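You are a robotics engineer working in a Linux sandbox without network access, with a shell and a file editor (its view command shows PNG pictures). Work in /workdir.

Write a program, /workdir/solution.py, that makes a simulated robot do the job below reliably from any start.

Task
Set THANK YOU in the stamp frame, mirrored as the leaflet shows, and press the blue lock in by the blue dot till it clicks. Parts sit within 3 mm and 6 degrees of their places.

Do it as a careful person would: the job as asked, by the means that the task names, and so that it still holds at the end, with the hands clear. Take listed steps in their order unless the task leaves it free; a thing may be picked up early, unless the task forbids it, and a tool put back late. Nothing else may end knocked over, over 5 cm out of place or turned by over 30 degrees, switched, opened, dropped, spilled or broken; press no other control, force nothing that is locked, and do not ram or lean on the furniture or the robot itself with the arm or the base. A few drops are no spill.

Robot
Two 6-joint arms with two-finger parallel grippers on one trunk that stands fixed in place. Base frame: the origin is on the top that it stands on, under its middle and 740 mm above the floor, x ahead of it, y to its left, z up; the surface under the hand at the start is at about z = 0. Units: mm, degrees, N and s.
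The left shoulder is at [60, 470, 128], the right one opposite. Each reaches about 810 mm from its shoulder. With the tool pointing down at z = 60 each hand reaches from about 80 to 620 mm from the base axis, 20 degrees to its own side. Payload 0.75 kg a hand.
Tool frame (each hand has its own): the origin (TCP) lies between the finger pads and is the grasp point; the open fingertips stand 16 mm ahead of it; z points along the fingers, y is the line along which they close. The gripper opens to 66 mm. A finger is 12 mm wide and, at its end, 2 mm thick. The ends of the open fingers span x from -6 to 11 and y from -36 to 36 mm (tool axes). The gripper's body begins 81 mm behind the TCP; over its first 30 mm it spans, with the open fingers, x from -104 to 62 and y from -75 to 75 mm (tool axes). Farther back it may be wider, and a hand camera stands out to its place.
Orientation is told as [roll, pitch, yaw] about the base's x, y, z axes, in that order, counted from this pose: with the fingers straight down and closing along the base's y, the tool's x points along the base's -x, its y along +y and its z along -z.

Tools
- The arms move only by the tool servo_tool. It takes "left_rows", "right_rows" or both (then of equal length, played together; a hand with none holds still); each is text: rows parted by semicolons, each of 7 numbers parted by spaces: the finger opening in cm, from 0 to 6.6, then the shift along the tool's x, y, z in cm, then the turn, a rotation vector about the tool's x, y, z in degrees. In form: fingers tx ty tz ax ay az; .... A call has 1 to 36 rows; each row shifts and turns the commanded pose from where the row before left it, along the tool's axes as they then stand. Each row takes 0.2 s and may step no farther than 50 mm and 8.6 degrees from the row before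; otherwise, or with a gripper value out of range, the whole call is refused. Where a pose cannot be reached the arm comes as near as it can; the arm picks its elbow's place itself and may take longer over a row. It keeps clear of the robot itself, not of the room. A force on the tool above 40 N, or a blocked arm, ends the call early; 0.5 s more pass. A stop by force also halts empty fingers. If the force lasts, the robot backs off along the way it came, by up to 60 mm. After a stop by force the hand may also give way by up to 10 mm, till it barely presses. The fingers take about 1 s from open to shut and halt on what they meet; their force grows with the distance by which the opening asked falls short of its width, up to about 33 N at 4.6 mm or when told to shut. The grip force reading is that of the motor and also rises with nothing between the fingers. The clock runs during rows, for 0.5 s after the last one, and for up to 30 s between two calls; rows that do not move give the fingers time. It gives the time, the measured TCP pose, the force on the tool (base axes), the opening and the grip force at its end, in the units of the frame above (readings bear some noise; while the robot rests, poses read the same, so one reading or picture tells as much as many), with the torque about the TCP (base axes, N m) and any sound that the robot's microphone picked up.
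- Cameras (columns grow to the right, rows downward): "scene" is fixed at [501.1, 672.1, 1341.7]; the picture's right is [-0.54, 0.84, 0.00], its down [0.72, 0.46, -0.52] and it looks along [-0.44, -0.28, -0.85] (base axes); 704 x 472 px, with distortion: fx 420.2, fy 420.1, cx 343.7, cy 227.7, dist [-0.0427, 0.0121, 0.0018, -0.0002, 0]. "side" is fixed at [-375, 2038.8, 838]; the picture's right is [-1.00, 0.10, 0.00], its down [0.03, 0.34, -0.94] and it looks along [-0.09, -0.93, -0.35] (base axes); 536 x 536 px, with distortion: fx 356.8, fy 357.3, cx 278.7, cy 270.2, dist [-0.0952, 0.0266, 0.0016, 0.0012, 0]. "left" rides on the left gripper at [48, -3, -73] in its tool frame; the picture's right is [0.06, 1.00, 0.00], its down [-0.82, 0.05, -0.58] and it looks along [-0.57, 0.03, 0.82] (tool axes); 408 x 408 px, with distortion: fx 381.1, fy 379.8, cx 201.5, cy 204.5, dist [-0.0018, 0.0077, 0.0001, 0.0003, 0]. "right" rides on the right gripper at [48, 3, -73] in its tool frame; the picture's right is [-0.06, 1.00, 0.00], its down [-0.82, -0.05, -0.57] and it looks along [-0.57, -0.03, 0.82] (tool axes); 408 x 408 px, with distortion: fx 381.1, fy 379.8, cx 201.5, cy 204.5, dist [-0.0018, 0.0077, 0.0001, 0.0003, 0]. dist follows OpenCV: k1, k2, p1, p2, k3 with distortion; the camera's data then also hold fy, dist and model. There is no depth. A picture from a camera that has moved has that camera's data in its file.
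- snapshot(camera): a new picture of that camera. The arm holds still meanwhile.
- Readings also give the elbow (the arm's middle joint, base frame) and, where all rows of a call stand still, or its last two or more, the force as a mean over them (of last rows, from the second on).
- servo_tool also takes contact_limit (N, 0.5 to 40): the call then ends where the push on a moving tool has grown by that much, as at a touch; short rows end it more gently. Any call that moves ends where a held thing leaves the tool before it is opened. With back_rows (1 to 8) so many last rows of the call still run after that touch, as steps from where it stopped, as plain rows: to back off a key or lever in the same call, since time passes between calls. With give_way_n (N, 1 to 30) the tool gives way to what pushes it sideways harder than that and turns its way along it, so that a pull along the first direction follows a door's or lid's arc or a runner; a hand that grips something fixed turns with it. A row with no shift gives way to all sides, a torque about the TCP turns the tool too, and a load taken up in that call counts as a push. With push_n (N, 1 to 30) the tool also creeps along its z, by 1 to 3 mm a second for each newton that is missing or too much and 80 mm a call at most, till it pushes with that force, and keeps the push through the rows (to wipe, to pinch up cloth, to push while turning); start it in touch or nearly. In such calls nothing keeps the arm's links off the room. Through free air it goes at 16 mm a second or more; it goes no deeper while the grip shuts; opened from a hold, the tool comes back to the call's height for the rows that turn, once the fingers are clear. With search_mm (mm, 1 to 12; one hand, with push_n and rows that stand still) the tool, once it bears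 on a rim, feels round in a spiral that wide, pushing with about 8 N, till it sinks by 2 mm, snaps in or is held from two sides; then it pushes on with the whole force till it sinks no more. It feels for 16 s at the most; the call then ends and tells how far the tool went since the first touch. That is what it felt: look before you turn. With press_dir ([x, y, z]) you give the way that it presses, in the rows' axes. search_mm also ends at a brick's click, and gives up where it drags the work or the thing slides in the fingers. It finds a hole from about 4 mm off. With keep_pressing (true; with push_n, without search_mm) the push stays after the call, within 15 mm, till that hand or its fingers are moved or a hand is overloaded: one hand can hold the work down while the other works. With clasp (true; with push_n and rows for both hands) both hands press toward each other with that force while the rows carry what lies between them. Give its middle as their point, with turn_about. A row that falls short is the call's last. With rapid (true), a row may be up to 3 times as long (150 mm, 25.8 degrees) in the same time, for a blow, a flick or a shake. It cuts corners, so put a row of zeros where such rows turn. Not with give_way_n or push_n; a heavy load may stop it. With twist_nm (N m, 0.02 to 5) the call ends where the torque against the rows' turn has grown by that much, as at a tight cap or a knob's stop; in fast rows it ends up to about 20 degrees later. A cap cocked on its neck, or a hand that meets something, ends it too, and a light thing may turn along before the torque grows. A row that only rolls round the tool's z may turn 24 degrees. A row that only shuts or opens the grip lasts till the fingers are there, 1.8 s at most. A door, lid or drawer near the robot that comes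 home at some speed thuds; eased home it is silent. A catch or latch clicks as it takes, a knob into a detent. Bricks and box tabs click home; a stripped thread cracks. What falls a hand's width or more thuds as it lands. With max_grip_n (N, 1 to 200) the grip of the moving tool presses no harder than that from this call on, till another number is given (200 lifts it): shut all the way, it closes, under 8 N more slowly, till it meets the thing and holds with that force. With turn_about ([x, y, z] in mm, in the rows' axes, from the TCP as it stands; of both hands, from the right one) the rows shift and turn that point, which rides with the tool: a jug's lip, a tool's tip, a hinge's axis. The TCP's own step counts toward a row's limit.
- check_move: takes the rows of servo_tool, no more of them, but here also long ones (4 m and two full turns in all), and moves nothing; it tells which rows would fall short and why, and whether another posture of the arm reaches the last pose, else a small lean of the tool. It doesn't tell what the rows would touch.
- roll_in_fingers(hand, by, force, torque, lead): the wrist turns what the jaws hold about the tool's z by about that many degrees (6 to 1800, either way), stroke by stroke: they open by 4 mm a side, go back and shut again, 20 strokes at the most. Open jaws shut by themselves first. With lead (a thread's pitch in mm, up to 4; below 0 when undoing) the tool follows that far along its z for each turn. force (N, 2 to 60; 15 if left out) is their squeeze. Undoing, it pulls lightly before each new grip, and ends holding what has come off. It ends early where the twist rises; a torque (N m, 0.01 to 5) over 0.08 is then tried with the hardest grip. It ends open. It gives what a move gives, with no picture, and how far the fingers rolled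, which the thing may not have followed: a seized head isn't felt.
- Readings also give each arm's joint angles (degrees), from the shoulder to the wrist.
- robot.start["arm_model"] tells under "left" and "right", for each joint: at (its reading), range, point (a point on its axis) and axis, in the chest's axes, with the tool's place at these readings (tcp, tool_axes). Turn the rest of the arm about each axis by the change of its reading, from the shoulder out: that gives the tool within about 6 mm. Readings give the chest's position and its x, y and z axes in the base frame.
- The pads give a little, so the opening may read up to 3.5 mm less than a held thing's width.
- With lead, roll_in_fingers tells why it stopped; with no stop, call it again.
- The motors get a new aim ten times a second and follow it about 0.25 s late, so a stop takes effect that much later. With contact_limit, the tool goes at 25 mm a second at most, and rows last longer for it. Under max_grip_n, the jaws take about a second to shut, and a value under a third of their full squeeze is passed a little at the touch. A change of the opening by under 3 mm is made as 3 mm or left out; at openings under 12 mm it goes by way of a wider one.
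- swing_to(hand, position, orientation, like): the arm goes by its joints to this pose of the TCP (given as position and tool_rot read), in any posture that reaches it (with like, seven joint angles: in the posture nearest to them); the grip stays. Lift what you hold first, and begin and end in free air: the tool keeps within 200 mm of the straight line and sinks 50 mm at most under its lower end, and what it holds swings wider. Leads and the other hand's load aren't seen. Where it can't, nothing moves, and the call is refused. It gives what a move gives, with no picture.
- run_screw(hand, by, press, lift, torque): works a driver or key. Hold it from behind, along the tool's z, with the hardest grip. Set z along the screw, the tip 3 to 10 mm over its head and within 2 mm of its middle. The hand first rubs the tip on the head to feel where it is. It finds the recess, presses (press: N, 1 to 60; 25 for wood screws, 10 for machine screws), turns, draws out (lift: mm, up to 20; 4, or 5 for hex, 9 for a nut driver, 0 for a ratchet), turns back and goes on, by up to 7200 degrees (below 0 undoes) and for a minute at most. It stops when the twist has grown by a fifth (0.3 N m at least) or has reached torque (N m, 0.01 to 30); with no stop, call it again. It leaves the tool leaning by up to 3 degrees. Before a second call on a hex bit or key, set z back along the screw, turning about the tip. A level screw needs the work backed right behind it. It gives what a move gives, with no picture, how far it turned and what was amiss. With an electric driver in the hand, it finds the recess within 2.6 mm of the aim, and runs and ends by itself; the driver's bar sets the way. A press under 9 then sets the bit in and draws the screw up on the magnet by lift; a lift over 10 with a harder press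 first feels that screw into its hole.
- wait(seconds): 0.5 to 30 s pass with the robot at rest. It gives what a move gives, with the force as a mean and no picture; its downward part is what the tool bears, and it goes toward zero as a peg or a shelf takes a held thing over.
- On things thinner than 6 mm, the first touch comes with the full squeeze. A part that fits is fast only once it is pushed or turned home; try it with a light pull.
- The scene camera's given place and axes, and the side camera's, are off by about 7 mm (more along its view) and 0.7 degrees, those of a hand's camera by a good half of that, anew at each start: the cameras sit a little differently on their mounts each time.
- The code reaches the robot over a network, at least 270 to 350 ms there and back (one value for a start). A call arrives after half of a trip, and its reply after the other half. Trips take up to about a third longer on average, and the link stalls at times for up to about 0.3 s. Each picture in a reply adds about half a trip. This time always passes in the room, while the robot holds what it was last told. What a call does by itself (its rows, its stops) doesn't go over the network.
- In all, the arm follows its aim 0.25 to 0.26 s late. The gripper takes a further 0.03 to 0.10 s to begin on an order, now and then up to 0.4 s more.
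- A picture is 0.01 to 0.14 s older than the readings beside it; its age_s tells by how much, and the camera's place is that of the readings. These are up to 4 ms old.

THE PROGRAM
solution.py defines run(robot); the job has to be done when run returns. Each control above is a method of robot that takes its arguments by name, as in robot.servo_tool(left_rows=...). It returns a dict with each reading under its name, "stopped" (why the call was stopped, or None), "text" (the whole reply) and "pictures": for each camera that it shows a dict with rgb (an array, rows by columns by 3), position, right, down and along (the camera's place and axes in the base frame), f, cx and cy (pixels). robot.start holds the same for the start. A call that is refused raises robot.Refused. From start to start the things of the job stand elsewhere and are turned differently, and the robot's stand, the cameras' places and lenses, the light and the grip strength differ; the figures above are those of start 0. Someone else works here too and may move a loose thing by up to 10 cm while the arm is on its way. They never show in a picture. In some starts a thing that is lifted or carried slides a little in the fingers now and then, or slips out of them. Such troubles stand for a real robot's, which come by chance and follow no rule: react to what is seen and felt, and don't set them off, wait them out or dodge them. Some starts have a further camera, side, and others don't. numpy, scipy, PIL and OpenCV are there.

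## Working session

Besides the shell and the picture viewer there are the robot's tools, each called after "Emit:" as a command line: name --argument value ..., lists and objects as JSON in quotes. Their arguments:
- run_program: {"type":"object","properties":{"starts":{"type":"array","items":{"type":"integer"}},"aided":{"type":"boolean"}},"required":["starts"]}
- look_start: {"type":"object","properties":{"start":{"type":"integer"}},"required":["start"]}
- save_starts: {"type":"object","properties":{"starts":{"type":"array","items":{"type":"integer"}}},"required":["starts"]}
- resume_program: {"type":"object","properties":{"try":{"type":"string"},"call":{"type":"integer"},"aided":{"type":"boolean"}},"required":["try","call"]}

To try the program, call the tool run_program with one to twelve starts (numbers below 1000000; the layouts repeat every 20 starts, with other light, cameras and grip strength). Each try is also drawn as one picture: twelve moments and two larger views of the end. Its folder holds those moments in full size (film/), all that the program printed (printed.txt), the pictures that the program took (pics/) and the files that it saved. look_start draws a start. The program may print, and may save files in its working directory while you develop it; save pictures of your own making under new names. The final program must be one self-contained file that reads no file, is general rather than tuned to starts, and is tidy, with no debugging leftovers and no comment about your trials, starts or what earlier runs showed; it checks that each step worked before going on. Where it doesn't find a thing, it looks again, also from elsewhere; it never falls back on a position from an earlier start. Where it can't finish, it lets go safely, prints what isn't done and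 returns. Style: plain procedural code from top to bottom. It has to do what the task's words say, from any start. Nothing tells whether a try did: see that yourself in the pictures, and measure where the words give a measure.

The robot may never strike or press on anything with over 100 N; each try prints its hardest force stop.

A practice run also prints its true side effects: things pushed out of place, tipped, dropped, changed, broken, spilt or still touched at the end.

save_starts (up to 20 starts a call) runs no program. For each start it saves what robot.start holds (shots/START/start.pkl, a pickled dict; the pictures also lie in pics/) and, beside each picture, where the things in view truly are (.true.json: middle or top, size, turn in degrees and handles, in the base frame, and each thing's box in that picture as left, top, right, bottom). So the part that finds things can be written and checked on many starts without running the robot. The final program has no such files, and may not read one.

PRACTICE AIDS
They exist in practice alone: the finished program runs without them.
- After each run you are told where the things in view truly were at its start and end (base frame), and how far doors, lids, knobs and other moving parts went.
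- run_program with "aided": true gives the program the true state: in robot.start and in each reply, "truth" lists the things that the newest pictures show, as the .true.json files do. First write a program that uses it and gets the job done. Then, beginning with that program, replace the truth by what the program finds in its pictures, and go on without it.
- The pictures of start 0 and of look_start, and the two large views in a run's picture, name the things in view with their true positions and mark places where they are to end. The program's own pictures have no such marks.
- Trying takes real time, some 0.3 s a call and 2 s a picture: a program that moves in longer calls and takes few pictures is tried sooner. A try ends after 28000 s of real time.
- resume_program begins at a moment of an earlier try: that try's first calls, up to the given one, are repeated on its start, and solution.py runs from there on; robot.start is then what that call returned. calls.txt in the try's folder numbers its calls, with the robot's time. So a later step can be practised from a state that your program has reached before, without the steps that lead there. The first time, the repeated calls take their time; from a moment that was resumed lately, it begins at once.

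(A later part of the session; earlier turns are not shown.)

```bash
cd /workdir; cat > summ.py <<'E'
import json,pickle,glob,sys
for s in range(20):
    th={}
    for f in glob.glob(f'shots/{s}/pics/*.true.json'):
        for t in json.load(open(f))['things']: th[t['name']]=t
    d=pickle.load(open(f'shots/{s}/start.pkl','rb'))
    print('==',s,list(d['pictures']),d['left_position'],d['right_position'],d['chest position'],d['pictures']['scene']['position'], d['arm_model']['left']['point'][1])
    for n in sorted(th):
        t=th[n]
        print('   ',n,t.get('centre'),t.get('size'),t.get('yaw'),t.get('tilt'),t.get('foot_top_z'))
E
python summ.py
```

```text
== 0 ['scene', 'right', 'left', 'side'] [346.6, 73.2, 227.7] [361.0, -212.3, 229.6] [0.1, -0.1, 128.0] [ 501.1  672.1 1341.7] [60.0, 470.0, 0.0]
    letter a block [409.0, 53.0, 29.0] [24.0, 28.0, 35.0] -164.0 0 [12.0, 47.0]
    letter e block [360.0, 180.0, 29.0] [17.0, 28.0, 35.0] -82.0 0 [12.0, 47.0]
    letter h block [435.0, 145.0, 29.0] [20.0, 28.0, 35.0] -82.0 0 [12.0, 47.0]
    letter k block [191.0, -207.0, 17.0] [19.0, 28.0, 35.0] -16.0 0 [0.0, 35.0]
    letter l block [360.0, -120.0, 29.0] [16.0, 28.0, 35.0] -82.0 0 [12.0, 47.0]
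    letter n block [346.0, 259.0, 29.0] [22.0, 28.0, 35.0] 82.0 0 [12.0, 47.0]
    letter o block [428.0, -172.0, 29.0] [25.0, 28.0, 35.0] -119.0 0 [12.0, 47.0]
    letter t block [485.0, -15.0, 29.0] [18.0, 28.0, 35.0] 173.0 0 [12.0, 47.0]
    letter u block [494.0, 59.0, 29.0] [21.0, 28.0, 35.0] -6.0 0 [12.0, 47.0]
    letter w block [435.0, -85.0, 29.0] [30.0, 28.0, 35.0] -86.0 0 [12.0, 47.0]
    letter y block [361.0, -197.0, 29.0] [23.0, 28.0, 35.0] -13.0 0 [12.0, 47.0]
    spacer block [445.0, 99.0, 26.0] [12.0, 28.0, 28.0] 57.0 0 [12.0, 40.0]
    stamp frame [280.0, 30.0, 25.0] [230.0, 52.0, 26.0] -90.0 0 [12.0, 38.0]
    type board [355.0, 30.0, 10.0] [540.0, 280.0, 19.0] -90.0 0 [0.0, 19.0]
    type lock [421.0, -30.0, 20.0] [16.0, 28.0, 29.0] 109.0 90 [12.0, 28.0]
    yellow tea towel [363.0, -392.0, 8.0] None None None None
== 1 ['scene', 'right', 'left', 'side'] [284.4, 211.9, 293.5] [343.4, -87.6, 227.9] [-0.2, 0.1, 128.1] [ 905.7  559.8 1475.3] [60.0, 470.0, 0.0]
    leaflet [625.0, 30.0, 133.0] [420.0, 193.0, 265.0] -90.0 0 [0.0, 265.0]
    letter a block [418.0, 134.0, 29.0] [24.0, 28.0, 35.0] 23.0 0 [12.0, 47.0]
    letter e block [360.0, 180.0, 29.0] [17.0, 28.0, 35.0] -82.0 0 [12.0, 47.0]
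    letter h block [446.0, 187.0, 29.0] [20.0, 28.0, 35.0] -34.0 0 [12.0, 47.0]
    letter k block [203.0, -79.0, 17.0] [19.0, 28.0, 35.0] -8.0 58 [-1.0, 34.0]
    letter l block [360.0, -120.0, 29.0] [16.0, 28.0, 35.0] -82.0 0 [12.0, 47.0]
    letter n block [285.0, 293.0, 29.0] [22.0, 28.0, 35.0] 28.0 0 [12.0, 47.0]
    letter o block [446.0, -190.0, 29.0] [25.0, 28.0, 35.0] 15.0 0 [12.0, 47.0]
    letter t block [494.0, 100.0, 29.0] [18.0, 28.0, 35.0] 12.0 0 [12.0, 47.0]
    letter u block [383.0, 224.0, 29.0] [21.0, 28.0, 35.0] -175.0 0 [12.0, 47.0]
    letter w block [435.0, -85.0, 29.0] [30.0, 28.0, 35.0] -86.0 0 [12.0, 47.0]
    letter y block [492.0, -1.0, 29.0] [23.0, 28.0, 35.0] 155.0 0 [12.0, 47.0]
    spacer block [362.0, 29.0, 26.0] [12.0, 28.0, 28.0] 95.0 0 [12.0, 40.0]
    stamp frame [280.0, 30.0, 25.0] [230.0, 52.0, 26.0] -90.0 0 [12.0, 38.0]
    type board [355.0, 30.0, 10.0] [540.0, 280.0, 19.0] -90.0 0 [0.0, 19.0]
    type lock [456.0, 46.0, 20.0] [16.0, 28.0, 29.0] 22.0 90 [12.0, 28.0]
== 2 ['scene', 'right', 'left', 'side'] [318.7, 155.8, 228.5] [331.7, -124.2, 228.6] [-0.1, -0.2, 128.1] [ -135.6 -1202.8   484. ] [60.0, 470.0, 0.0]
    letter a block [482.0, 144.0, 29.0] [24.0, 28.0, 35.0] -25.0 0 [12.0, 47.0]
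    letter e block [360.0, 180.0, 29.0] [17.0, 28.0, 35.0] -82.0 0 [12.0, 47.0]
    letter h block [386.0, 77.0, 29.0] [20.0, 28.0, 35.0] -170.0 0 [12.0, 47.0]
    letter k block [317.0, -270.0, 10.0] [19.0, 28.0, 35.0] 71.0 90 [0.0, 19.0]
    letter l block [360.0, -120.0, 29.0] [16.0, 28.0, 35.0] -82.0 0 [12.0, 47.0]
    letter n block [341.0, 275.0, 29.0] [22.0, 28.0, 35.0] 175.0 0 [12.0, 47.0]
    letter o block [409.0, -129.0, 29.0] [25.0, 28.0, 35.0] -79.0 0 [12.0, 47.0]
    letter t block [472.0, 90.0, 29.0] [18.0, 28.0, 35.0] 172.0 0 [12.0, 47.0]
    letter u block [432.0, 185.0, 29.0] [21.0, 28.0, 35.0] 25.0 0 [12.0, 47.0]
    letter w block [435.0, -85.0, 29.0] [30.0, 28.0, 35.0] -86.0 0 [12.0, 47.0]
    letter y block [456.0, -8.0, 29.0] [23.0, 28.0, 35.0] -93.0 0 [12.0, 47.0]
    spacer block [414.0, -19.0, 26.0] [12.0, 28.0, 28.0] -118.0 0 [12.0, 40.0]
    stamp frame [280.0, 30.0, 25.0] [230.0, 52.0, 26.0] -90.0 0 [12.0, 38.0]
    type board [355.0, 30.0, 10.0] [540.0, 280.0, 19.0] -90.0 0 [0.0, 19.0]
    type lock [430.0, 89.0, 20.0] [16.0, 28.0, 29.0] 30.0 90 [12.0, 28.0]
    yellow tea towel [363.0, -392.0, 8.0] None None None None
== 3 ['scene', 'right', 'left', 'side'] [294.6, 196.9, 265.0] [349.5, -56.8, 227.2] [-0.1, -0.0, 128.0] [ 742.3  146.1 1159.7] [60.0, 470.0, 0.0]
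    leaflet [622.0, -49.0, 133.0] [420.0, 193.0, 265.0] -90.0 0 [0.0, 265.0]
    letter a block [361.0, 333.0, 12.0] [24.0, 28.0, 35.0] 38.0 90 [0.0, 24.0]
    letter e block [360.0, 180.0, 29.0] [17.0, 28.0, 35.0] -82.0 0 [12.0, 47.0]
    letter h block [428.0, -23.0, 29.0] [20.0, 28.0, 35.0] -120.0 0 [12.0, 47.0]
    letter k block [342.0, -36.0, 29.0] [19.0, 28.0, 35.0] 42.0 0 [12.0, 47.0]
    letter l block [360.0, -120.0, 29.0] [16.0, 28.0, 35.0] -82.0 0 [12.0, 47.0]
    letter n block [230.0, 8.0, 29.0] [22.0, 28.0, 35.0] 178.0 0 [12.0, 47.0]
    letter o block [367.0, 33.0, 29.0] [25.0, 28.0, 35.0] 158.0 0 [12.0, 47.0]
    letter t block [472.0, 85.0, 29.0] [18.0, 28.0, 35.0] -80.0 0 [12.0, 47.0]
    letter u block [355.0, 245.0, 29.0] [21.0, 28.0, 35.0] -86.0 0 [12.0, 47.0]
    letter w block [435.0, -85.0, 29.0] [30.0, 28.0, 35.0] -86.0 0 [12.0, 47.0]
    letter y block [407.0, -187.0, 29.0] [23.0, 28.0, 35.0] -137.0 0 [12.0, 47.0]
    spacer block [397.0, -72.0, 26.0] [12.0, 28.0, 28.0] 16.0 0 [12.0, 40.0]
    stamp frame [280.0, 30.0, 25.0] [230.0, 52.0, 26.0] -90.0 0 [12.0, 38.0]
    type board [355.0, 30.0, 10.0] [540.0, 280.0, 19.0] -90.0 0 [0.0, 19.0]
    type lock [386.0, 83.0, 20.0] [16.0, 28.0, 29.0] 145.0 90 [12.0, 28.0]
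== 4 ['scene', 'right', 'left', 'side'] [328.5, 133.1, 268.0] [367.2, -200.4, 229.0] [-0.1, -0.2, 127.8] [-1138.4  1699.2  1134.2] [60.0, 470.0, 0.0]
    letter a block [406.0, 148.0, 29.0] [24.0, 28.0, 35.0] 140.0 0 [12.0, 47.0]
    letter e block [360.0, 180.0, 29.0] [17.0, 28.0, 35.0] -82.0 0 [12.0, 47.0]
    letter h block [482.0, 6.0, 29.0] [20.0, 28.0, 35.0] -39.0 0 [12.0, 47.0]
    letter k block [195.0, -142.0, 17.0] [19.0, 28.0, 35.0] 15.0 0 [0.0, 35.0]
    letter l block [360.0, -120.0, 29.0] [16.0, 28.0, 35.0] -82.0 0 [12.0, 47.0]
    letter n block [169.0, 36.0, 14.0] [22.0, 28.0, 35.0] -131.0 90 [0.0, 28.0]
    letter o block [429.0, -293.0, 16.0] [25.0, 28.0, 35.0] 16.0 89 [1.0, 30.0]
    letter t block [351.0, -27.0, 29.0] [18.0, 28.0, 35.0] 28.0 0 [12.0, 47.0]
    letter u block [419.0, -14.0, 29.0] [21.0, 28.0, 35.0] -40.0 0 [12.0, 47.0]
    letter w block [435.0, -85.0, 29.0] [30.0, 28.0, 35.0] -86.0 0 [12.0, 47.0]
    letter y block [461.0, -136.0, 29.0] [23.0, 28.0, 35.0] 118.0 0 [12.0, 47.0]
    spacer block [374.0, -237.0, 26.0] [12.0, 28.0, 28.0] -87.0 0 [12.0, 40.0]
    stamp frame [280.0, 30.0, 25.0] [230.0, 52.0, 26.0] -90.0 0 [12.0, 38.0]
    type board [355.0, 30.0, 10.0] [540.0, 280.0, 19.0] -90.0 0 [0.0, 19.0]
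    type lock [414.0, 49.0, 20.0] [16.0, 28.0, 29.0] -96.0 90 [12.0, 28.0]
    yellow tea towel [363.0, -392.0, 8.0] None None None None
== 5 ['scene', 'right', 'left', 'side'] [318.1, 155.9, 228.6] [313.4, -165.2, 229.4] [-0.0, -0.0, 127.9] [-932.5 -784.1 1067.2] [60.0, 470.0, 0.0]
    letter a block [461.0, -180.0, 29.0] [24.0, 28.0, 35.0] -168.0 0 [12.0, 47.0]
    letter e block [360.0, 180.0, 29.0] [17.0, 28.0, 35.0] -82.0 0 [12.0, 47.0]
    letter h block [403.0, 86.0, 29.0] [20.0, 28.0, 35.0] 70.0 0 [12.0, 47.0]
    letter k block [192.0, -115.0, 17.0] [19.0, 28.0, 35.0] -164.0 0 [0.0, 35.0]
    letter l block [360.0, -120.0, 29.0] [16.0, 28.0, 35.0] -82.0 0 [12.0, 47.0]
    letter n block [349.0, 90.0, 29.0] [22.0, 28.0, 35.0] 167.0 0 [12.0, 47.0]
    letter o block [452.0, 51.0, 29.0] [25.0, 28.0, 35.0] 38.0 0 [12.0, 47.0]
    letter t block [476.0, 151.0, 29.0] [18.0, 28.0, 35.0] 180.0 0 [12.0, 47.0]
    letter u block [367.0, 235.0, 29.0] [21.0, 28.0, 35.0] 93.0 0 [12.0, 47.0]
    letter w block [435.0, -85.0, 29.0] [30.0, 28.0, 35.0] -86.0 0 [12.0, 47.0]
    letter y block [458.0, -136.0, 29.0] [23.0, 28.0, 35.0] -5.0 0 [12.0, 47.0]
    spacer block [487.0, 196.0, 26.0] [12.0, 28.0, 28.0] 144.0 0 [12.0, 40.0]
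    stamp frame [280.0, 30.0, 25.0] [230.0, 52.0, 26.0] -90.0 0 [12.0, 38.0]
    type board [355.0, 30.0, 10.0] [540.0, 280.0, 19.0] -90.0 0 [0.0, 19.0]
    type lock [433.0, -10.0, 20.0] [16.0, 28.0, 29.0] 113.0 90 [12.0, 28.0]
    yellow tea towel [363.0, -392.0, 8.0] None None None None
== 6 ['scene', 'right', 'left', 'side'] [338.3, 106.3, 228.5] [353.2, -223.9, 230.0] [-0.1, 0.0, 128.0] [ 750.4  682.  1097.8] [60.0, 470.0, 0.0]
    letter a block [432.0, 186.0, 29.0] [24.0, 28.0, 35.0] 78.0 0 [12.0, 47.0]
    letter e block [360.0, 180.0, 29.0] [17.0, 28.0, 35.0] -82.0 0 [12.0, 47.0]
    letter h block [462.0, 107.0, 29.0] [20.0, 28.0, 35.0] -46.0 0 [12.0, 47.0]
    letter k block [197.0, -231.0, 17.0] [19.0, 28.0, 35.0] 103.0 0 [0.0, 35.0]
    letter l block [360.0, -120.0, 29.0] [16.0, 28.0, 35.0] -82.0 0 [12.0, 47.0]
    letter n block [307.0, 196.0, 29.0] [22.0, 28.0, 35.0] 30.0 0 [12.0, 47.0]
    letter o block [518.0, -42.0, 14.0] [25.0, 28.0, 35.0] -100.0 90 [0.0, 28.0]
    letter t block [419.0, -178.0, 29.0] [18.0, 28.0, 35.0] 122.0 0 [12.0, 47.0]
    letter u block [352.0, -81.0, 29.0] [21.0, 28.0, 35.0] -74.0 0 [12.0, 47.0]
    letter w block [435.0, -85.0, 29.0] [30.0, 28.0, 35.0] -86.0 0 [12.0, 47.0]
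    letter y block [433.0, -12.0, 29.0] [23.0, 28.0, 35.0] -100.0 0 [12.0, 47.0]
    spacer block [401.0, -87.0, 26.0] [12.0, 28.0, 28.0] 178.0 0 [12.0, 40.0]
    stamp frame [280.0, 30.0, 25.0] [230.0, 52.0, 26.0] -90.0 0 [12.0, 38.0]
    type board [355.0, 30.0, 10.0] [540.0, 280.0, 19.0] -90.0 0 [0.0, 19.0]
    type lock [477.0, 153.0, 20.0] [16.0, 28.0, 29.0] 1.0 90 [12.0, 28.0]
    yellow tea towel [363.0, -392.0, 8.0] None None None None
== 7 ['scene', 'right', 'left', 'side'] [277.8, 220.3, 309.4] [349.6, -60.7, 227.6] [-0.1, -0.0, 128.1] [-153.7 -221.7 1588.9] [60.0, 470.0, 0.0]
    leaflet [632.0, -24.0, 133.0] [420.0, 193.0, 265.0] -91.0 0 [0.0, 265.0]
    letter a block [490.0, 137.0, 29.0] [24.0, 28.0, 35.0] -144.0 0 [12.0, 47.0]
    letter e block [360.0, 180.0, 29.0] [17.0, 28.0, 35.0] -82.0 0 [12.0, 47.0]
    letter h block [473.0, 184.0, 29.0] [20.0, 28.0, 35.0] 167.0 0 [12.0, 47.0]
    letter k block [222.0, -194.0, 29.0] [19.0, 28.0, 35.0] 19.0 0 [12.0, 47.0]
    letter l block [360.0, -120.0, 29.0] [16.0, 28.0, 35.0] -82.0 0 [12.0, 47.0]
    letter n block [301.0, 342.0, 11.0] [22.0, 28.0, 35.0] 14.0 90 [0.0, 22.0]
    letter o block [386.0, -216.0, 29.0] [25.0, 28.0, 35.0] 45.0 0 [12.0, 47.0]
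    letter t block [391.0, 122.0, 29.0] [18.0, 28.0, 35.0] 36.0 0 [12.0, 47.0]
    letter u block [379.0, 327.0, 11.0] [21.0, 28.0, 35.0] 55.0 90 [0.0, 21.0]
    letter w block [435.0, -85.0, 29.0] [30.0, 28.0, 35.0] -86.0 0 [12.0, 47.0]
    letter y block [424.0, 197.0, 29.0] [23.0, 28.0, 35.0] 108.0 0 [12.0, 47.0]
    spacer block [442.0, -45.0, 26.0] [12.0, 28.0, 28.0] -102.0 0 [12.0, 40.0]
    stamp frame [280.0, 30.0, 25.0] [230.0, 52.0, 26.0] -90.0 0 [12.0, 38.0]
    type board [355.0, 30.0, 10.0] [540.0, 280.0, 19.0] -90.0 0 [0.0, 19.0]
    type lock [508.0, -57.0, 14.0] [16.0, 28.0, 29.0] 0.0 119 [0.0, 28.0]
== 8 ['scene', 'right', 'left', 'side'] [320.2, 152.1, 228.4] [337.8, -105.2, 228.1] [-0.3, 0.0, 128.0] [-375.6 1356.7 1265.8] [60.0, 470.0, 0.0]
    leaflet [629.0, 59.0, 133.0] [420.0, 193.0, 265.0] -88.0 0 [0.0, 265.0]
    letter a block [471.0, 11.0, 29.0] [24.0, 28.0, 35.0] -30.0 0 [12.0, 47.0]
    letter e block [360.0, 180.0, 29.0] [17.0, 28.0, 35.0] -82.0 0 [12.0, 47.0]
    letter h block [420.0, -135.0, 29.0] [20.0, 28.0, 35.0] -146.0 0 [12.0, 47.0]
    letter k block [196.0, -103.0, 17.0] [19.0, 28.0, 35.0] 37.0 0 [0.0, 35.0]
    letter l block [360.0, -120.0, 29.0] [16.0, 28.0, 35.0] -82.0 0 [12.0, 47.0]
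    letter n block [296.0, 290.0, 29.0] [22.0, 28.0, 35.0] -28.0 0 [12.0, 47.0]
    letter o block [467.0, 57.0, 29.0] [25.0, 28.0, 35.0] 98.0 0 [12.0, 47.0]
    letter t block [406.0, 95.0, 29.0] [18.0, 28.0, 35.0] 70.0 0 [12.0, 47.0]
    letter u block [355.0, 245.0, 29.0] [21.0, 28.0, 35.0] -86.0 0 [12.0, 47.0]
    letter w block [435.0, -85.0, 29.0] [30.0, 28.0, 35.0] -86.0 0 [12.0, 47.0]
    letter y block [385.0, -211.0, 29.0] [23.0, 28.0, 35.0] -52.0 0 [12.0, 47.0]
    spacer block [425.0, 140.0, 26.0] [12.0, 28.0, 28.0] 97.0 0 [12.0, 40.0]
    stamp frame [280.0, 30.0, 25.0] [230.0, 52.0, 26.0] -90.0 0 [12.0, 38.0]
    type board [355.0, 30.0, 10.0] [540.0, 280.0, 19.0] -90.0 0 [0.0, 19.0]
    type lock [404.0, -1.0, 20.0] [16.0, 28.0, 29.0] 78.0 90 [12.0, 28.0]
== 9 ['scene', 'right', 'left', 'side'] [343.2, 90.2, 227.9] [316.8, -158.4, 261.4] [-0.1, 0.1, 128.1] [-394.4 1927.6 1075.4] [60.0, 470.0, 0.0]
    leaflet [623.0, 49.0, 133.0] [420.0, 193.0, 265.0] -91.0 0 [0.0, 265.0]
    letter a block [471.0, -134.0, 29.0] [24.0, 28.0, 35.0] 27.0 0 [12.0, 47.0]
    letter e block [360.0, 180.0, 29.0] [17.0, 28.0, 35.0] -82.0 0 [12.0, 47.0]
    letter h block [477.0, -25.0, 29.0] [20.0, 28.0, 35.0] -80.0 0 [12.0, 47.0]
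    letter k block [247.0, -219.0, 29.0] [19.0, 28.0, 35.0] -96.0 0 [12.0, 47.0]
    letter l block [360.0, -120.0, 29.0] [16.0, 28.0, 35.0] -82.0 0 [12.0, 47.0]
    letter n block [283.0, 212.0, 29.0] [22.0, 28.0, 35.0] 108.0 0 [12.0, 47.0]
    letter o block [409.0, -187.0, 29.0] [25.0, 28.0, 35.0] -58.0 0 [12.0, 47.0]
    letter t block [390.0, 58.0, 29.0] [18.0, 28.0, 35.0] -30.0 0 [12.0, 47.0]
    letter u block [450.0, 31.0, 29.0] [21.0, 28.0, 35.0] -83.0 0 [12.0, 47.0]
    letter w block [435.0, -85.0, 29.0] [30.0, 28.0, 35.0] -86.0 0 [12.0, 47.0]
    letter y block [490.0, 83.0, 29.0] [23.0, 28.0, 35.0] -20.0 0 [12.0, 47.0]
    spacer block [388.0, 129.0, 26.0] [12.0, 28.0, 28.0] 80.0 0 [12.0, 40.0]
    stamp frame [280.0, 30.0, 25.0] [230.0, 52.0, 26.0] -90.0 0 [12.0, 38.0]
    type board [355.0, 30.0, 10.0] [540.0, 280.0, 19.0] -90.0 0 [0.0, 19.0]
    type lock [423.0, -46.0, 20.0] [16.0, 28.0, 29.0] -93.0 90 [12.0, 28.0]
== 10 ['scene', 'right', 'left', 'side'] [334.9, 116.3, 228.1] [351.0, -226.8, 229.7] [-0.1, 0.1, 128.1] [ -133.8 -1182.    602.7] [60.0, 470.0, 0.0]
    letter a block [487.0, -55.0, 29.0] [24.0, 28.0, 35.0] 94.0 0 [12.0, 47.0]
    letter e block [360.0, 180.0, 29.0] [17.0, 28.0, 35.0] -82.0 0 [12.0, 47.0]
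    letter h block [423.0, 37.0, 29.0] [20.0, 28.0, 35.0] -164.0 0 [12.0, 47.0]
    letter k block [328.0, -276.0, 10.0] [19.0, 28.0, 35.0] -179.0 90 [0.0, 19.0]
    letter l block [360.0, -120.0, 29.0] [16.0, 28.0, 35.0] -82.0 0 [12.0, 47.0]
    letter n block [297.0, 290.0, 29.0] [22.0, 28.0, 35.0] -74.0 0 [12.0, 47.0]
    letter o block [404.0, -255.0, 17.0] [25.0, 28.0, 35.0] 85.0 0 [0.0, 35.0]
    letter t block [421.0, -41.0, 29.0] [18.0, 28.0, 35.0] -180.0 0 [12.0, 47.0]
    letter u block [355.0, 245.0, 29.0] [21.0, 28.0, 35.0] -86.0 0 [12.0, 47.0]
    letter w block [435.0, -85.0, 29.0] [30.0, 28.0, 35.0] -86.0 0 [12.0, 47.0]
    letter y block [402.0, -130.0, 29.0] [23.0, 28.0, 35.0] -173.0 0 [12.0, 47.0]
    spacer block [386.0, -75.0, 26.0] [12.0, 28.0, 28.0] -32.0 0 [12.0, 40.0]
    stamp frame [280.0, 30.0, 25.0] [230.0, 52.0, 26.0] -90.0 0 [12.0, 38.0]
    type board [355.0, 30.0, 10.0] [540.0, 280.0, 19.0] -90.0 0 [0.0, 19.0]
    type lock [481.0, 113.0, 20.0] [16.0, 28.0, 29.0] -24.0 90 [12.0, 28.0]
    yellow tea towel [363.0, -392.0, 8.0] None None None None
== 11 ['scene', 'right', 'left', 'side'] [326.0, 139.7, 275.6] [341.4, -93.9, 228.5] [0.2, 0.0, 128.0] [-919.4 -831.5 1047.9] [60.0, 470.0, 0.0]
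    leaflet [637.0, 39.0, 133.0] [420.0, 193.0, 265.0] -90.0 0 [0.0, 265.0]
    letter a block [428.0, -155.0, 29.0] [24.0, 28.0, 35.0] -29.0 0 [12.0, 47.0]
    letter e block [360.0, 180.0, 29.0] [17.0, 28.0, 35.0] -82.0 0 [12.0, 47.0]
    letter h block [516.0, 120.0, 14.0] [20.0, 28.0, 35.0] 88.0 90 [0.0, 28.0]
    letter k block [166.0, -68.0, 10.0] [19.0, 28.0, 35.0] -122.0 90 [0.0, 19.0]
    letter l block [360.0, -120.0, 29.0] [16.0, 28.0, 35.0] -82.0 0 [12.0, 47.0]
    letter n block [305.0, 210.0, 29.0] [22.0, 28.0, 35.0] -52.0 0 [12.0, 47.0]
    letter o block [484.0, 9.0, 29.0] [25.0, 28.0, 35.0] 109.0 0 [12.0, 47.0]
    letter t block [376.0, 259.0, 29.0] [18.0, 28.0, 35.0] -170.0 0 [12.0, 47.0]
    letter u block [468.0, 195.0, 29.0] [21.0, 28.0, 35.0] 65.0 0 [12.0, 47.0]
    letter w block [435.0, -85.0, 29.0] [30.0, 28.0, 35.0] -86.0 0 [12.0, 47.0]
    letter y block [360.0, -170.0, 29.0] [23.0, 28.0, 35.0] -78.0 0 [12.0, 47.0]
    spacer block [361.0, -215.0, 26.0] [12.0, 28.0, 28.0] 141.0 0 [12.0, 40.0]
    stamp frame [280.0, 30.0, 25.0] [230.0, 52.0, 26.0] -90.0 0 [12.0, 38.0]
    type board [355.0, 30.0, 10.0] [540.0, 280.0, 19.0] -90.0 0 [0.0, 19.0]
    type lock [419.0, 75.0, 20.0] [16.0, 28.0, 29.0] 77.0 90 [12.0, 28.0]
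== 12 ['scene', 'right', 'left', 'side'] [366.2, 202.6, 228.6] [334.9, -115.3, 228.1] [0.1, -0.1, 127.9] [ -633.9 -1915.7   820.2] [60.0, 470.0, 0.0]
    leaflet [637.0, 95.0, 133.0] [420.0, 193.0, 265.0] -90.0 0 [0.0, 265.0]
    letter a block [369.0, -60.0, 29.0] [24.0, 28.0, 35.0] -20.0 0 [12.0, 47.0]
    letter e block [360.0, 180.0, 29.0] [17.0, 28.0, 35.0] -82.0 0 [12.0, 47.0]
    letter h block [485.0, 119.0, 29.0] [20.0, 28.0, 35.0] 123.0 0 [12.0, 47.0]
    letter k block [219.0, -59.0, 29.0] [19.0, 28.0, 35.0] 98.0 0 [12.0, 47.0]
    letter l block [360.0, -120.0, 29.0] [16.0, 28.0, 35.0] -82.0 0 [12.0, 47.0]
    letter n block [285.0, 245.0, 29.0] [22.0, 28.0, 35.0] -95.0 0 [12.0, 47.0]
    letter o block [436.0, -150.0, 29.0] [25.0, 28.0, 35.0] -150.0 0 [12.0, 47.0]
    letter t block [371.0, 116.0, 29.0] [18.0, 28.0, 35.0] 11.0 0 [12.0, 47.0]
    letter u block [374.0, 319.0, 17.0] [21.0, 28.0, 35.0] 29.0 0 [0.0, 35.0]
    letter w block [435.0, -85.0, 29.0] [30.0, 28.0, 35.0] -86.0 0 [12.0, 47.0]
    letter y block [366.0, -278.0, 12.0] [23.0, 28.0, 35.0] -25.0 90 [0.0, 23.0]
    spacer block [422.0, 68.0, 26.0] [12.0, 28.0, 28.0] 86.0 0 [12.0, 40.0]
    stamp frame [280.0, 30.0, 25.0] [230.0, 52.0, 26.0] -90.0 0 [12.0, 38.0]
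    type board [355.0, 30.0, 10.0] [540.0, 280.0, 19.0] -90.0 0 [0.0, 19.0]
    type lock [425.0, -42.0, 20.0] [16.0, 28.0, 29.0] 170.0 90 [12.0, 28.0]
== 13 ['scene', 'right', 'left', 'side'] [320.6, 151.2, 262.7] [326.0, -139.1, 260.2] [0.0, 0.2, 128.1] [-1050.4  1094.2  1294.4] [60.0, 470.0, 0.0]
    letter a block [458.0, -132.0, 29.0] [24.0, 28.0, 35.0] -5.0 0 [12.0, 47.0]
    letter e block [360.0, 180.0, 29.0] [17.0, 28.0, 35.0] -82.0 0 [12.0, 47.0]
    letter h block [487.0, 129.0, 29.0] [20.0, 28.0, 35.0] 106.0 0 [12.0, 47.0]
    letter k block [276.0, -217.0, 29.0] [19.0, 28.0, 35.0] 130.0 0 [12.0, 47.0]
    letter l block [360.0, -120.0, 29.0] [16.0, 28.0, 35.0] -82.0 0 [12.0, 47.0]
    letter n block [350.0, 129.0, 29.0] [22.0, 28.0, 35.0] -168.0 0 [12.0, 47.0]
    letter o block [432.0, -208.0, 29.0] [25.0, 28.0, 35.0] -95.0 0 [12.0, 47.0]
    letter t block [440.0, 130.0, 29.0] [18.0, 28.0, 35.0] 166.0 0 [12.0, 47.0]
    letter u block [355.0, 245.0, 29.0] [21.0, 28.0, 35.0] -86.0 0 [12.0, 47.0]
    letter w block [435.0, -85.0, 29.0] [30.0, 28.0, 35.0] -86.0 0 [12.0, 47.0]
    letter y block [486.0, 49.0, 29.0] [23.0, 28.0, 35.0] 89.0 0 [12.0, 47.0]
    spacer block [363.0, 38.0, 26.0] [12.0, 28.0, 28.0] -166.0 0 [12.0, 40.0]
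    stamp frame [280.0, 30.0, 25.0] [230.0, 52.0, 26.0] -90.0 0 [12.0, 38.0]
    type board [355.0, 30.0, 10.0] [540.0, 280.0, 19.0] -90.0 0 [0.0, 19.0]
    type lock [392.0, 82.0, 20.0] [16.0, 28.0, 29.0] -118.0 90 [12.0, 28.0]
    yellow tea towel [363.0, -392.0, 8.0] None None None None
== 14 ['scene', 'right', 'left', 'side'] [321.3, 150.3, 228.7] [320.3, -150.1, 228.3] [0.1, -0.1, 127.9] [-186.4 -659.  1306.6] [60.0, 470.0, 0.0]
    leaflet [624.0, -9.0, 133.0] [420.0, 193.0, 265.0] -88.0 0 [0.0, 265.0]
    letter a block [367.0, -165.0, 29.0] [24.0, 28.0, 35.0] -113.0 0 [12.0, 47.0]
    letter e block [360.0, 180.0, 29.0] [17.0, 28.0, 35.0] -82.0 0 [12.0, 47.0]
    letter h block [470.0, -162.0, 29.0] [20.0, 28.0, 35.0] 2.0 0 [12.0, 47.0]
    letter k block [184.0, -144.0, 10.0] [19.0, 28.0, 35.0] -179.0 90 [0.0, 19.0]
    letter l block [360.0, -120.0, 29.0] [16.0, 28.0, 35.0] -82.0 0 [12.0, 47.0]
    letter n block [331.0, 230.0, 29.0] [22.0, 28.0, 35.0] -12.0 0 [12.0, 47.0]
    letter o block [443.0, 20.0, 29.0] [25.0, 28.0, 35.0] 169.0 0 [12.0, 47.0]
    letter t block [405.0, 98.0, 29.0] [18.0, 28.0, 35.0] -31.0 0 [12.0, 47.0]
    letter u block [446.0, 173.0, 29.0] [21.0, 28.0, 35.0] 3.0 0 [12.0, 47.0]
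    letter w block [435.0, -85.0, 29.0] [30.0, 28.0, 35.0] -86.0 0 [12.0, 47.0]
    letter y block [351.0, -22.0, 29.0] [23.0, 28.0, 35.0] 3.0 0 [12.0, 47.0]
    stamp frame [280.0, 30.0, 25.0] [230.0, 52.0, 26.0] -90.0 0 [12.0, 38.0]
    type board [355.0, 30.0, 10.0] [540.0, 280.0, 19.0] -90.0 0 [0.0, 19.0]
    type lock [482.0, 121.0, 20.0] [16.0, 28.0, 29.0] -26.0 90 [12.0, 28.0]
    yellow tea towel [363.0, -392.0, 8.0] None None None None
== 15 ['scene', 'right', 'left', 'side'] [322.8, 146.6, 262.5] [333.0, -120.3, 228.5] [-0.1, 0.1, 127.9] [-1023.5 -1001.9  1379.5] [60.0, 470.0, 0.0]
    leaflet [625.0, 30.0, 133.0] [420.0, 193.0, 265.0] -90.0 0 [0.0, 265.0]
    letter a block [465.0, 165.0, 29.0] [24.0, 28.0, 35.0] -80.0 0 [12.0, 47.0]
    letter e block [360.0, 180.0, 29.0] [17.0, 28.0, 35.0] -82.0 0 [12.0, 47.0]
    letter h block [430.0, 114.0, 29.0] [20.0, 28.0, 35.0] 92.0 0 [12.0, 47.0]
    letter k block [218.0, -99.0, 29.0] [19.0, 28.0, 35.0] 0.0 0 [12.0, 47.0]
    letter l block [360.0, -120.0, 29.0] [16.0, 28.0, 35.0] -82.0 0 [12.0, 47.0]
    letter n block [299.0, 257.0, 29.0] [22.0, 28.0, 35.0] -171.0 0 [12.0, 47.0]
    letter o block [512.0, -87.0, 17.0] [25.0, 28.0, 35.0] 180.0 74 [0.0, 34.0]
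    letter t block [385.0, 241.0, 29.0] [18.0, 28.0, 35.0] -36.0 0 [12.0, 47.0]
    letter u block [472.0, 74.0, 29.0] [21.0, 28.0, 35.0] 53.0 0 [12.0, 47.0]
    letter w block [435.0, -85.0, 29.0] [30.0, 28.0, 35.0] -86.0 0 [12.0, 47.0]
    letter y block [370.0, -226.0, 29.0] [23.0, 28.0, 35.0] 12.0 0 [12.0, 47.0]
    spacer block [513.0, -9.0, 19.0] [12.0, 28.0, 28.0] 96.0 67 [0.0, 38.0]
    stamp frame [280.0, 30.0, 25.0] [230.0, 52.0, 26.0] -90.0 0 [12.0, 38.0]
    type board [355.0, 30.0, 10.0] [540.0, 280.0, 19.0] -90.0 0 [0.0, 19.0]
    type lock [452.0, -21.0, 20.0] [16.0, 28.0, 29.0] 168.0 90 [12.0, 28.0]
== 16 ['scene', 'right', 'left', 'side'] [349.1, 231.2, 252.0] [328.1, -135.0, 228.8] [-0.1, -0.0, 127.9] [-838.   724.  1571.2] [60.0, 470.0, 0.0]
    letter a block [464.0, 166.0, 29.0] [24.0, 28.0, 35.0] 125.0 0 [12.0, 47.0]
    letter e block [360.0, 180.0, 29.0] [17.0, 28.0, 35.0] -82.0 0 [12.0, 47.0]
    letter h block [446.0, -8.0, 29.0] [20.0, 28.0, 35.0] 161.0 0 [12.0, 47.0]
    letter k block [195.0, -214.0, 17.0] [19.0, 28.0, 35.0] 72.0 0 [0.0, 35.0]
    letter l block [360.0, -120.0, 29.0] [16.0, 28.0, 35.0] -82.0 0 [12.0, 47.0]
    letter n block [304.0, 232.0, 29.0] [22.0, 28.0, 35.0] -75.0 0 [12.0, 47.0]
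    letter o block [364.0, -210.0, 29.0] [25.0, 28.0, 35.0] 80.0 0 [12.0, 47.0]
    letter t block [433.0, 106.0, 29.0] [18.0, 28.0, 35.0] 2.0 0 [12.0, 47.0]
    letter u block [382.0, 232.0, 29.0] [21.0, 28.0, 35.0] -10.0 0 [12.0, 47.0]
    letter w block [435.0, -85.0, 29.0] [30.0, 28.0, 35.0] -86.0 0 [12.0, 47.0]
    letter y block [512.0, -70.0, 16.0] [23.0, 28.0, 35.0] 180.0 73 [0.0, 32.0]
    spacer block [370.0, 46.0, 26.0] [12.0, 28.0, 28.0] 36.0 0 [12.0, 40.0]
    stamp frame [280.0, 30.0, 25.0] [230.0, 52.0, 26.0] -90.0 0 [12.0, 38.0]
    type board [355.0, 30.0, 10.0] [540.0, 280.0, 19.0] -90.0 0 [0.0, 19.0]
    type lock [475.0, 75.0, 20.0] [16.0, 28.0, 29.0] 162.0 90 [12.0, 28.0]
    yellow tea towel [363.0, -392.0, 8.0] None None None None
== 17 ['scene', 'right', 'left', 'side'] [311.2, 169.8, 263.2] [334.2, -117.5, 228.3] [0.2, 0.1, 128.2] [-247.4 -315.1 1593.1] [60.0, 470.0, 0.0]
    letter a block [481.0, -118.0, 29.0] [24.0, 28.0, 35.0] -79.0 0 [12.0, 47.0]
    letter e block [360.0, 180.0, 29.0] [17.0, 28.0, 35.0] -82.0 0 [12.0, 47.0]
    letter h block [452.0, -24.0, 29.0] [20.0, 28.0, 35.0] 136.0 0 [12.0, 47.0]
    letter k block [273.0, -270.0, 10.0] [19.0, 28.0, 35.0] -138.0 90 [0.0, 19.0]
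    letter l block [360.0, -120.0, 29.0] [16.0, 28.0, 35.0] -82.0 0 [12.0, 47.0]
    letter n block [290.0, 210.0, 29.0] [22.0, 28.0, 35.0] -86.0 0 [12.0, 47.0]
    letter o block [383.0, -194.0, 29.0] [25.0, 28.0, 35.0] -147.0 0 [12.0, 47.0]
    letter t block [455.0, 120.0, 29.0] [18.0, 28.0, 35.0] -169.0 0 [12.0, 47.0]
    letter u block [474.0, 182.0, 29.0] [21.0, 28.0, 35.0] 78.0 0 [12.0, 47.0]
    letter w block [435.0, -85.0, 29.0] [30.0, 28.0, 35.0] -86.0 0 [12.0, 47.0]
    letter y block [517.0, 67.0, 12.0] [23.0, 28.0, 35.0] 73.0 90 [0.0, 23.0]
    spacer block [426.0, 62.0, 26.0] [12.0, 28.0, 28.0] -111.0 0 [12.0, 40.0]
    stamp frame [280.0, 30.0, 25.0] [230.0, 52.0, 26.0] -90.0 0 [12.0, 38.0]
    type board [355.0, 30.0, 10.0] [540.0, 280.0, 19.0] -90.0 0 [0.0, 19.0]
    type lock [391.0, -4.0, 20.0] [16.0, 28.0, 29.0] 174.0 90 [12.0, 28.0]
    yellow tea towel [363.0, -392.0, 8.0] None None None None
== 18 ['scene', 'right', 'left', 'side'] [303.0, 184.2, 293.8] [349.2, -60.3, 227.6] [0.1, 0.0, 128.0] [-438.2 -219.2 1581.2] [60.0, 470.0, 0.0]
    leaflet [623.0, 25.0, 133.0] [420.0, 193.0, 265.0] -86.0 0 [0.0, 265.0]
    letter a block [401.0, 120.0, 29.0] [24.0, 28.0, 35.0] 119.0 0 [12.0, 47.0]
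    letter e block [360.0, 180.0, 29.0] [17.0, 28.0, 35.0] -82.0 0 [12.0, 47.0]
    letter h block [470.0, 196.0, 29.0] [20.0, 28.0, 35.0] -129.0 0 [12.0, 47.0]
    letter k block [247.0, -130.0, 29.0] [19.0, 28.0, 35.0] -145.0 0 [12.0, 47.0]
    letter l block [360.0, -120.0, 29.0] [16.0, 28.0, 35.0] -82.0 0 [12.0, 47.0]
    letter n block [178.0, 59.0, 11.0] [22.0, 28.0, 35.0] -176.0 90 [0.0, 22.0]
    letter o block [437.0, -156.0, 29.0] [25.0, 28.0, 35.0] 78.0 0 [12.0, 47.0]
    letter t block [366.0, 298.0, 29.0] [18.0, 28.0, 35.0] 126.0 0 [12.0, 47.0]
    letter u block [415.0, 10.0, 29.0] [21.0, 28.0, 35.0] 2.0 0 [12.0, 47.0]
    letter w block [435.0, -85.0, 29.0] [30.0, 28.0, 35.0] -86.0 0 [12.0, 47.0]
    letter y block [436.0, 70.0, 29.0] [23.0, 28.0, 35.0] -101.0 0 [12.0, 47.0]
    spacer block [455.0, 124.0, 26.0] [12.0, 28.0, 28.0] -15.0 0 [12.0, 40.0]
    stamp frame [280.0, 30.0, 25.0] [230.0, 52.0, 26.0] -90.0 0 [12.0, 38.0]
    type board [355.0, 30.0, 10.0] [540.0, 280.0, 19.0] -90.0 0 [0.0, 19.0]
    type lock [466.0, 10.0, 20.0] [16.0, 28.0, 29.0] -91.0 90 [12.0, 28.0]
== 19 ['scene', 'right', 'left', 'side'] [372.7, 340.1, 229.2] [350.5, -52.0, 227.1] [0.0, 0.0, 128.2] [ -512.4 -1030.9  1525.9] [60.0, 470.0, 0.0]
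    leaflet [625.0, 30.0, 133.0] [420.0, 193.0, 265.0] -90.0 0 [0.0, 265.0]
    letter a block [352.0, 318.0, 17.0] [24.0, 28.0, 35.0] -154.0 0 [0.0, 35.0]
    letter e block [360.0, 180.0, 29.0] [17.0, 28.0, 35.0] -82.0 0 [12.0, 47.0]
    letter h block [517.0, -81.0, 17.0] [20.0, 28.0, 35.0] 0.0 58 [0.0, 35.0]
    letter k block [228.0, -134.0, 29.0] [19.0, 28.0, 35.0] 174.0 0 [12.0, 47.0]
    letter l block [360.0, -120.0, 29.0] [16.0, 28.0, 35.0] -82.0 0 [12.0, 47.0]
    letter n block [319.0, 256.0, 29.0] [22.0, 28.0, 35.0] 149.0 0 [12.0, 47.0]
    letter o block [438.0, -164.0, 29.0] [25.0, 28.0, 35.0] 28.0 0 [12.0, 47.0]
    letter t block [513.0, 141.0, 13.0] [18.0, 28.0, 35.0] 180.0 73 [0.0, 27.0]
    letter u block [383.0, 88.0, 29.0] [21.0, 28.0, 35.0] -94.0 0 [12.0, 47.0]
    letter w block [435.0, -85.0, 29.0] [30.0, 28.0, 35.0] -86.0 0 [12.0, 47.0]
    letter y block [449.0, 180.0, 29.0] [23.0, 28.0, 35.0] 132.0 0 [12.0, 47.0]
    spacer block [396.0, -256.0, 14.0] [12.0, 28.0, 28.0] -144.0 0 [0.0, 28.0]
    stamp frame [280.0, 30.0, 25.0] [230.0, 52.0, 26.0] -90.0 0 [12.0, 38.0]
    type board [355.0, 30.0, 10.0] [540.0, 280.0, 19.0] -90.0 0 [0.0, 19.0]
    type lock [458.0, 38.0, 20.0] [16.0, 28.0, 29.0] -137.0 90 [12.0, 28.0]
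```

```bash
cd /workdir; mkdir -p v; cat > mont.py <<'E'
import cv2,numpy as np,sys,pickle
def load(s): return pickle.load(open(f'shots/{s}/start.pkl','rb'))
if __name__=='__main__':
    for k in range(0,20,4):
        rows=[]
        for s in range(k,k+4):
            d=load(s)
            ims=[]
            for c in ['right','left','scene']:
                im=d['pictures'][c]['rgb'][:,:,::-1]
                im=cv2.resize(im,(int(im.shape[1]*408/im.shape[0]),408))
                ims.append(im)
            r=np.hstack(ims)
            r=np.pad(r,((0,0),(0,max(0,1600-r.shape[1])),(0,0)))[:,:1600]
            rows.append(r)
        cv2.imwrite(f'v/m{k}.png',np.vstack(rows))
    for s in range(20):
        d=load(s); print(s,{c:(p['rgb'].shape,p['f']) for c,p in d['pictures'].items()})
E
python mont.py
```

```text
0 {'scene': ((472, 704, 3), 420.2), 'right': ((408, 408, 3), 381.1), 'left': ((408, 408, 3), 381.1), 'side': ((536, 536, 3), 356.8)}
1 {'scene': ((472, 704, 3), 504.9), 'right': ((408, 408, 3), 381.1), 'left': ((408, 408, 3), 381.1), 'side': ((536, 536, 3), 371.6)}
2 {'scene': ((472, 704, 3), 447.1), 'right': ((408, 408, 3), 381.1), 'left': ((408, 408, 3), 381.1), 'side': ((536, 536, 3), 308.4)}
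3 {'scene': ((472, 704, 3), 367.0), 'right': ((408, 408, 3), 381.1), 'left': ((408, 408, 3), 381.1), 'side': ((536, 536, 3), 296.0)}
4 {'scene': ((472, 704, 3), 603.9), 'right': ((408, 408, 3), 381.1), 'left': ((408, 408, 3), 381.1), 'side': ((536, 536, 3), 306.3)}
5 {'scene': ((472, 704, 3), 406.3), 'right': ((408, 408, 3), 381.1), 'left': ((408, 408, 3), 381.1), 'side': ((536, 536, 3), 552.3)}
6 {'scene': ((472, 704, 3), 435.3), 'right': ((408, 408, 3), 381.1), 'left': ((408, 408, 3), 381.1), 'side': ((536, 536, 3), 376.7)}
7 {'scene': ((472, 704, 3), 446.9), 'right': ((408, 408, 3), 381.1), 'left': ((408, 408, 3), 381.1), 'side': ((536, 536, 3), 277.3)}
8 {'scene': ((472, 704, 3), 379.2), 'right': ((408, 408, 3), 381.1), 'left': ((408, 408, 3), 381.1), 'side': ((536, 536, 3), 318.5)}
9 {'scene': ((472, 704, 3), 470.9), 'right': ((408, 408, 3), 381.1), 'left': ((408, 408, 3), 381.1), 'side': ((536, 536, 3), 452.9)}
10 {'scene': ((472, 704, 3), 458.6), 'right': ((408, 408, 3), 381.1), 'left': ((408, 408, 3), 381.1), 'side': ((536, 536, 3), 309.1)}
11 {'scene': ((472, 704, 3), 419.5), 'right': ((408, 408, 3), 381.1), 'left': ((408, 408, 3), 381.1), 'side': ((536, 536, 3), 430.6)}
12 {'scene': ((472, 704, 3), 617.0), 'right': ((408, 408, 3), 381.1), 'left': ((408, 408, 3), 381.1), 'side': ((536, 536, 3), 511.4)}
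13 {'scene': ((472, 704, 3), 313.5), 'right': ((408, 408, 3), 381.1), 'left': ((408, 408, 3), 381.1), 'side': ((536, 536, 3), 455.0)}
14 {'scene': ((472, 704, 3), 417.5), 'right': ((408, 408, 3), 381.1), 'left': ((408, 408, 3), 381.1), 'side': ((536, 536, 3), 364.8)}
15 {'scene': ((472, 704, 3), 492.7), 'right': ((408, 408, 3), 381.1), 'left': ((408, 408, 3), 381.1), 'side': ((536, 536, 3), 518.2)}
16 {'scene': ((472, 704, 3), 260.9), 'right': ((408, 408, 3), 381.1), 'left': ((408, 408, 3), 381.1), 'side': ((536, 536, 3), 377.6)}
17 {'scene': ((472, 704, 3), 444.4), 'right': ((408, 408, 3), 381.1), 'left': ((408, 408, 3), 381.1), 'side': ((536, 536, 3), 383.2)}
18 {'scene': ((472, 704, 3), 394.9), 'right': ((408, 408, 3), 381.1), 'left': ((408, 408, 3), 381.1), 'side': ((536, 536, 3), 367.8)}
19 {'scene': ((472, 704, 3), 516.6), 'right': ((408, 408, 3), 381.1), 'left': ((408, 408, 3), 381.1), 'side': ((536, 536, 3), 642.7)}
```

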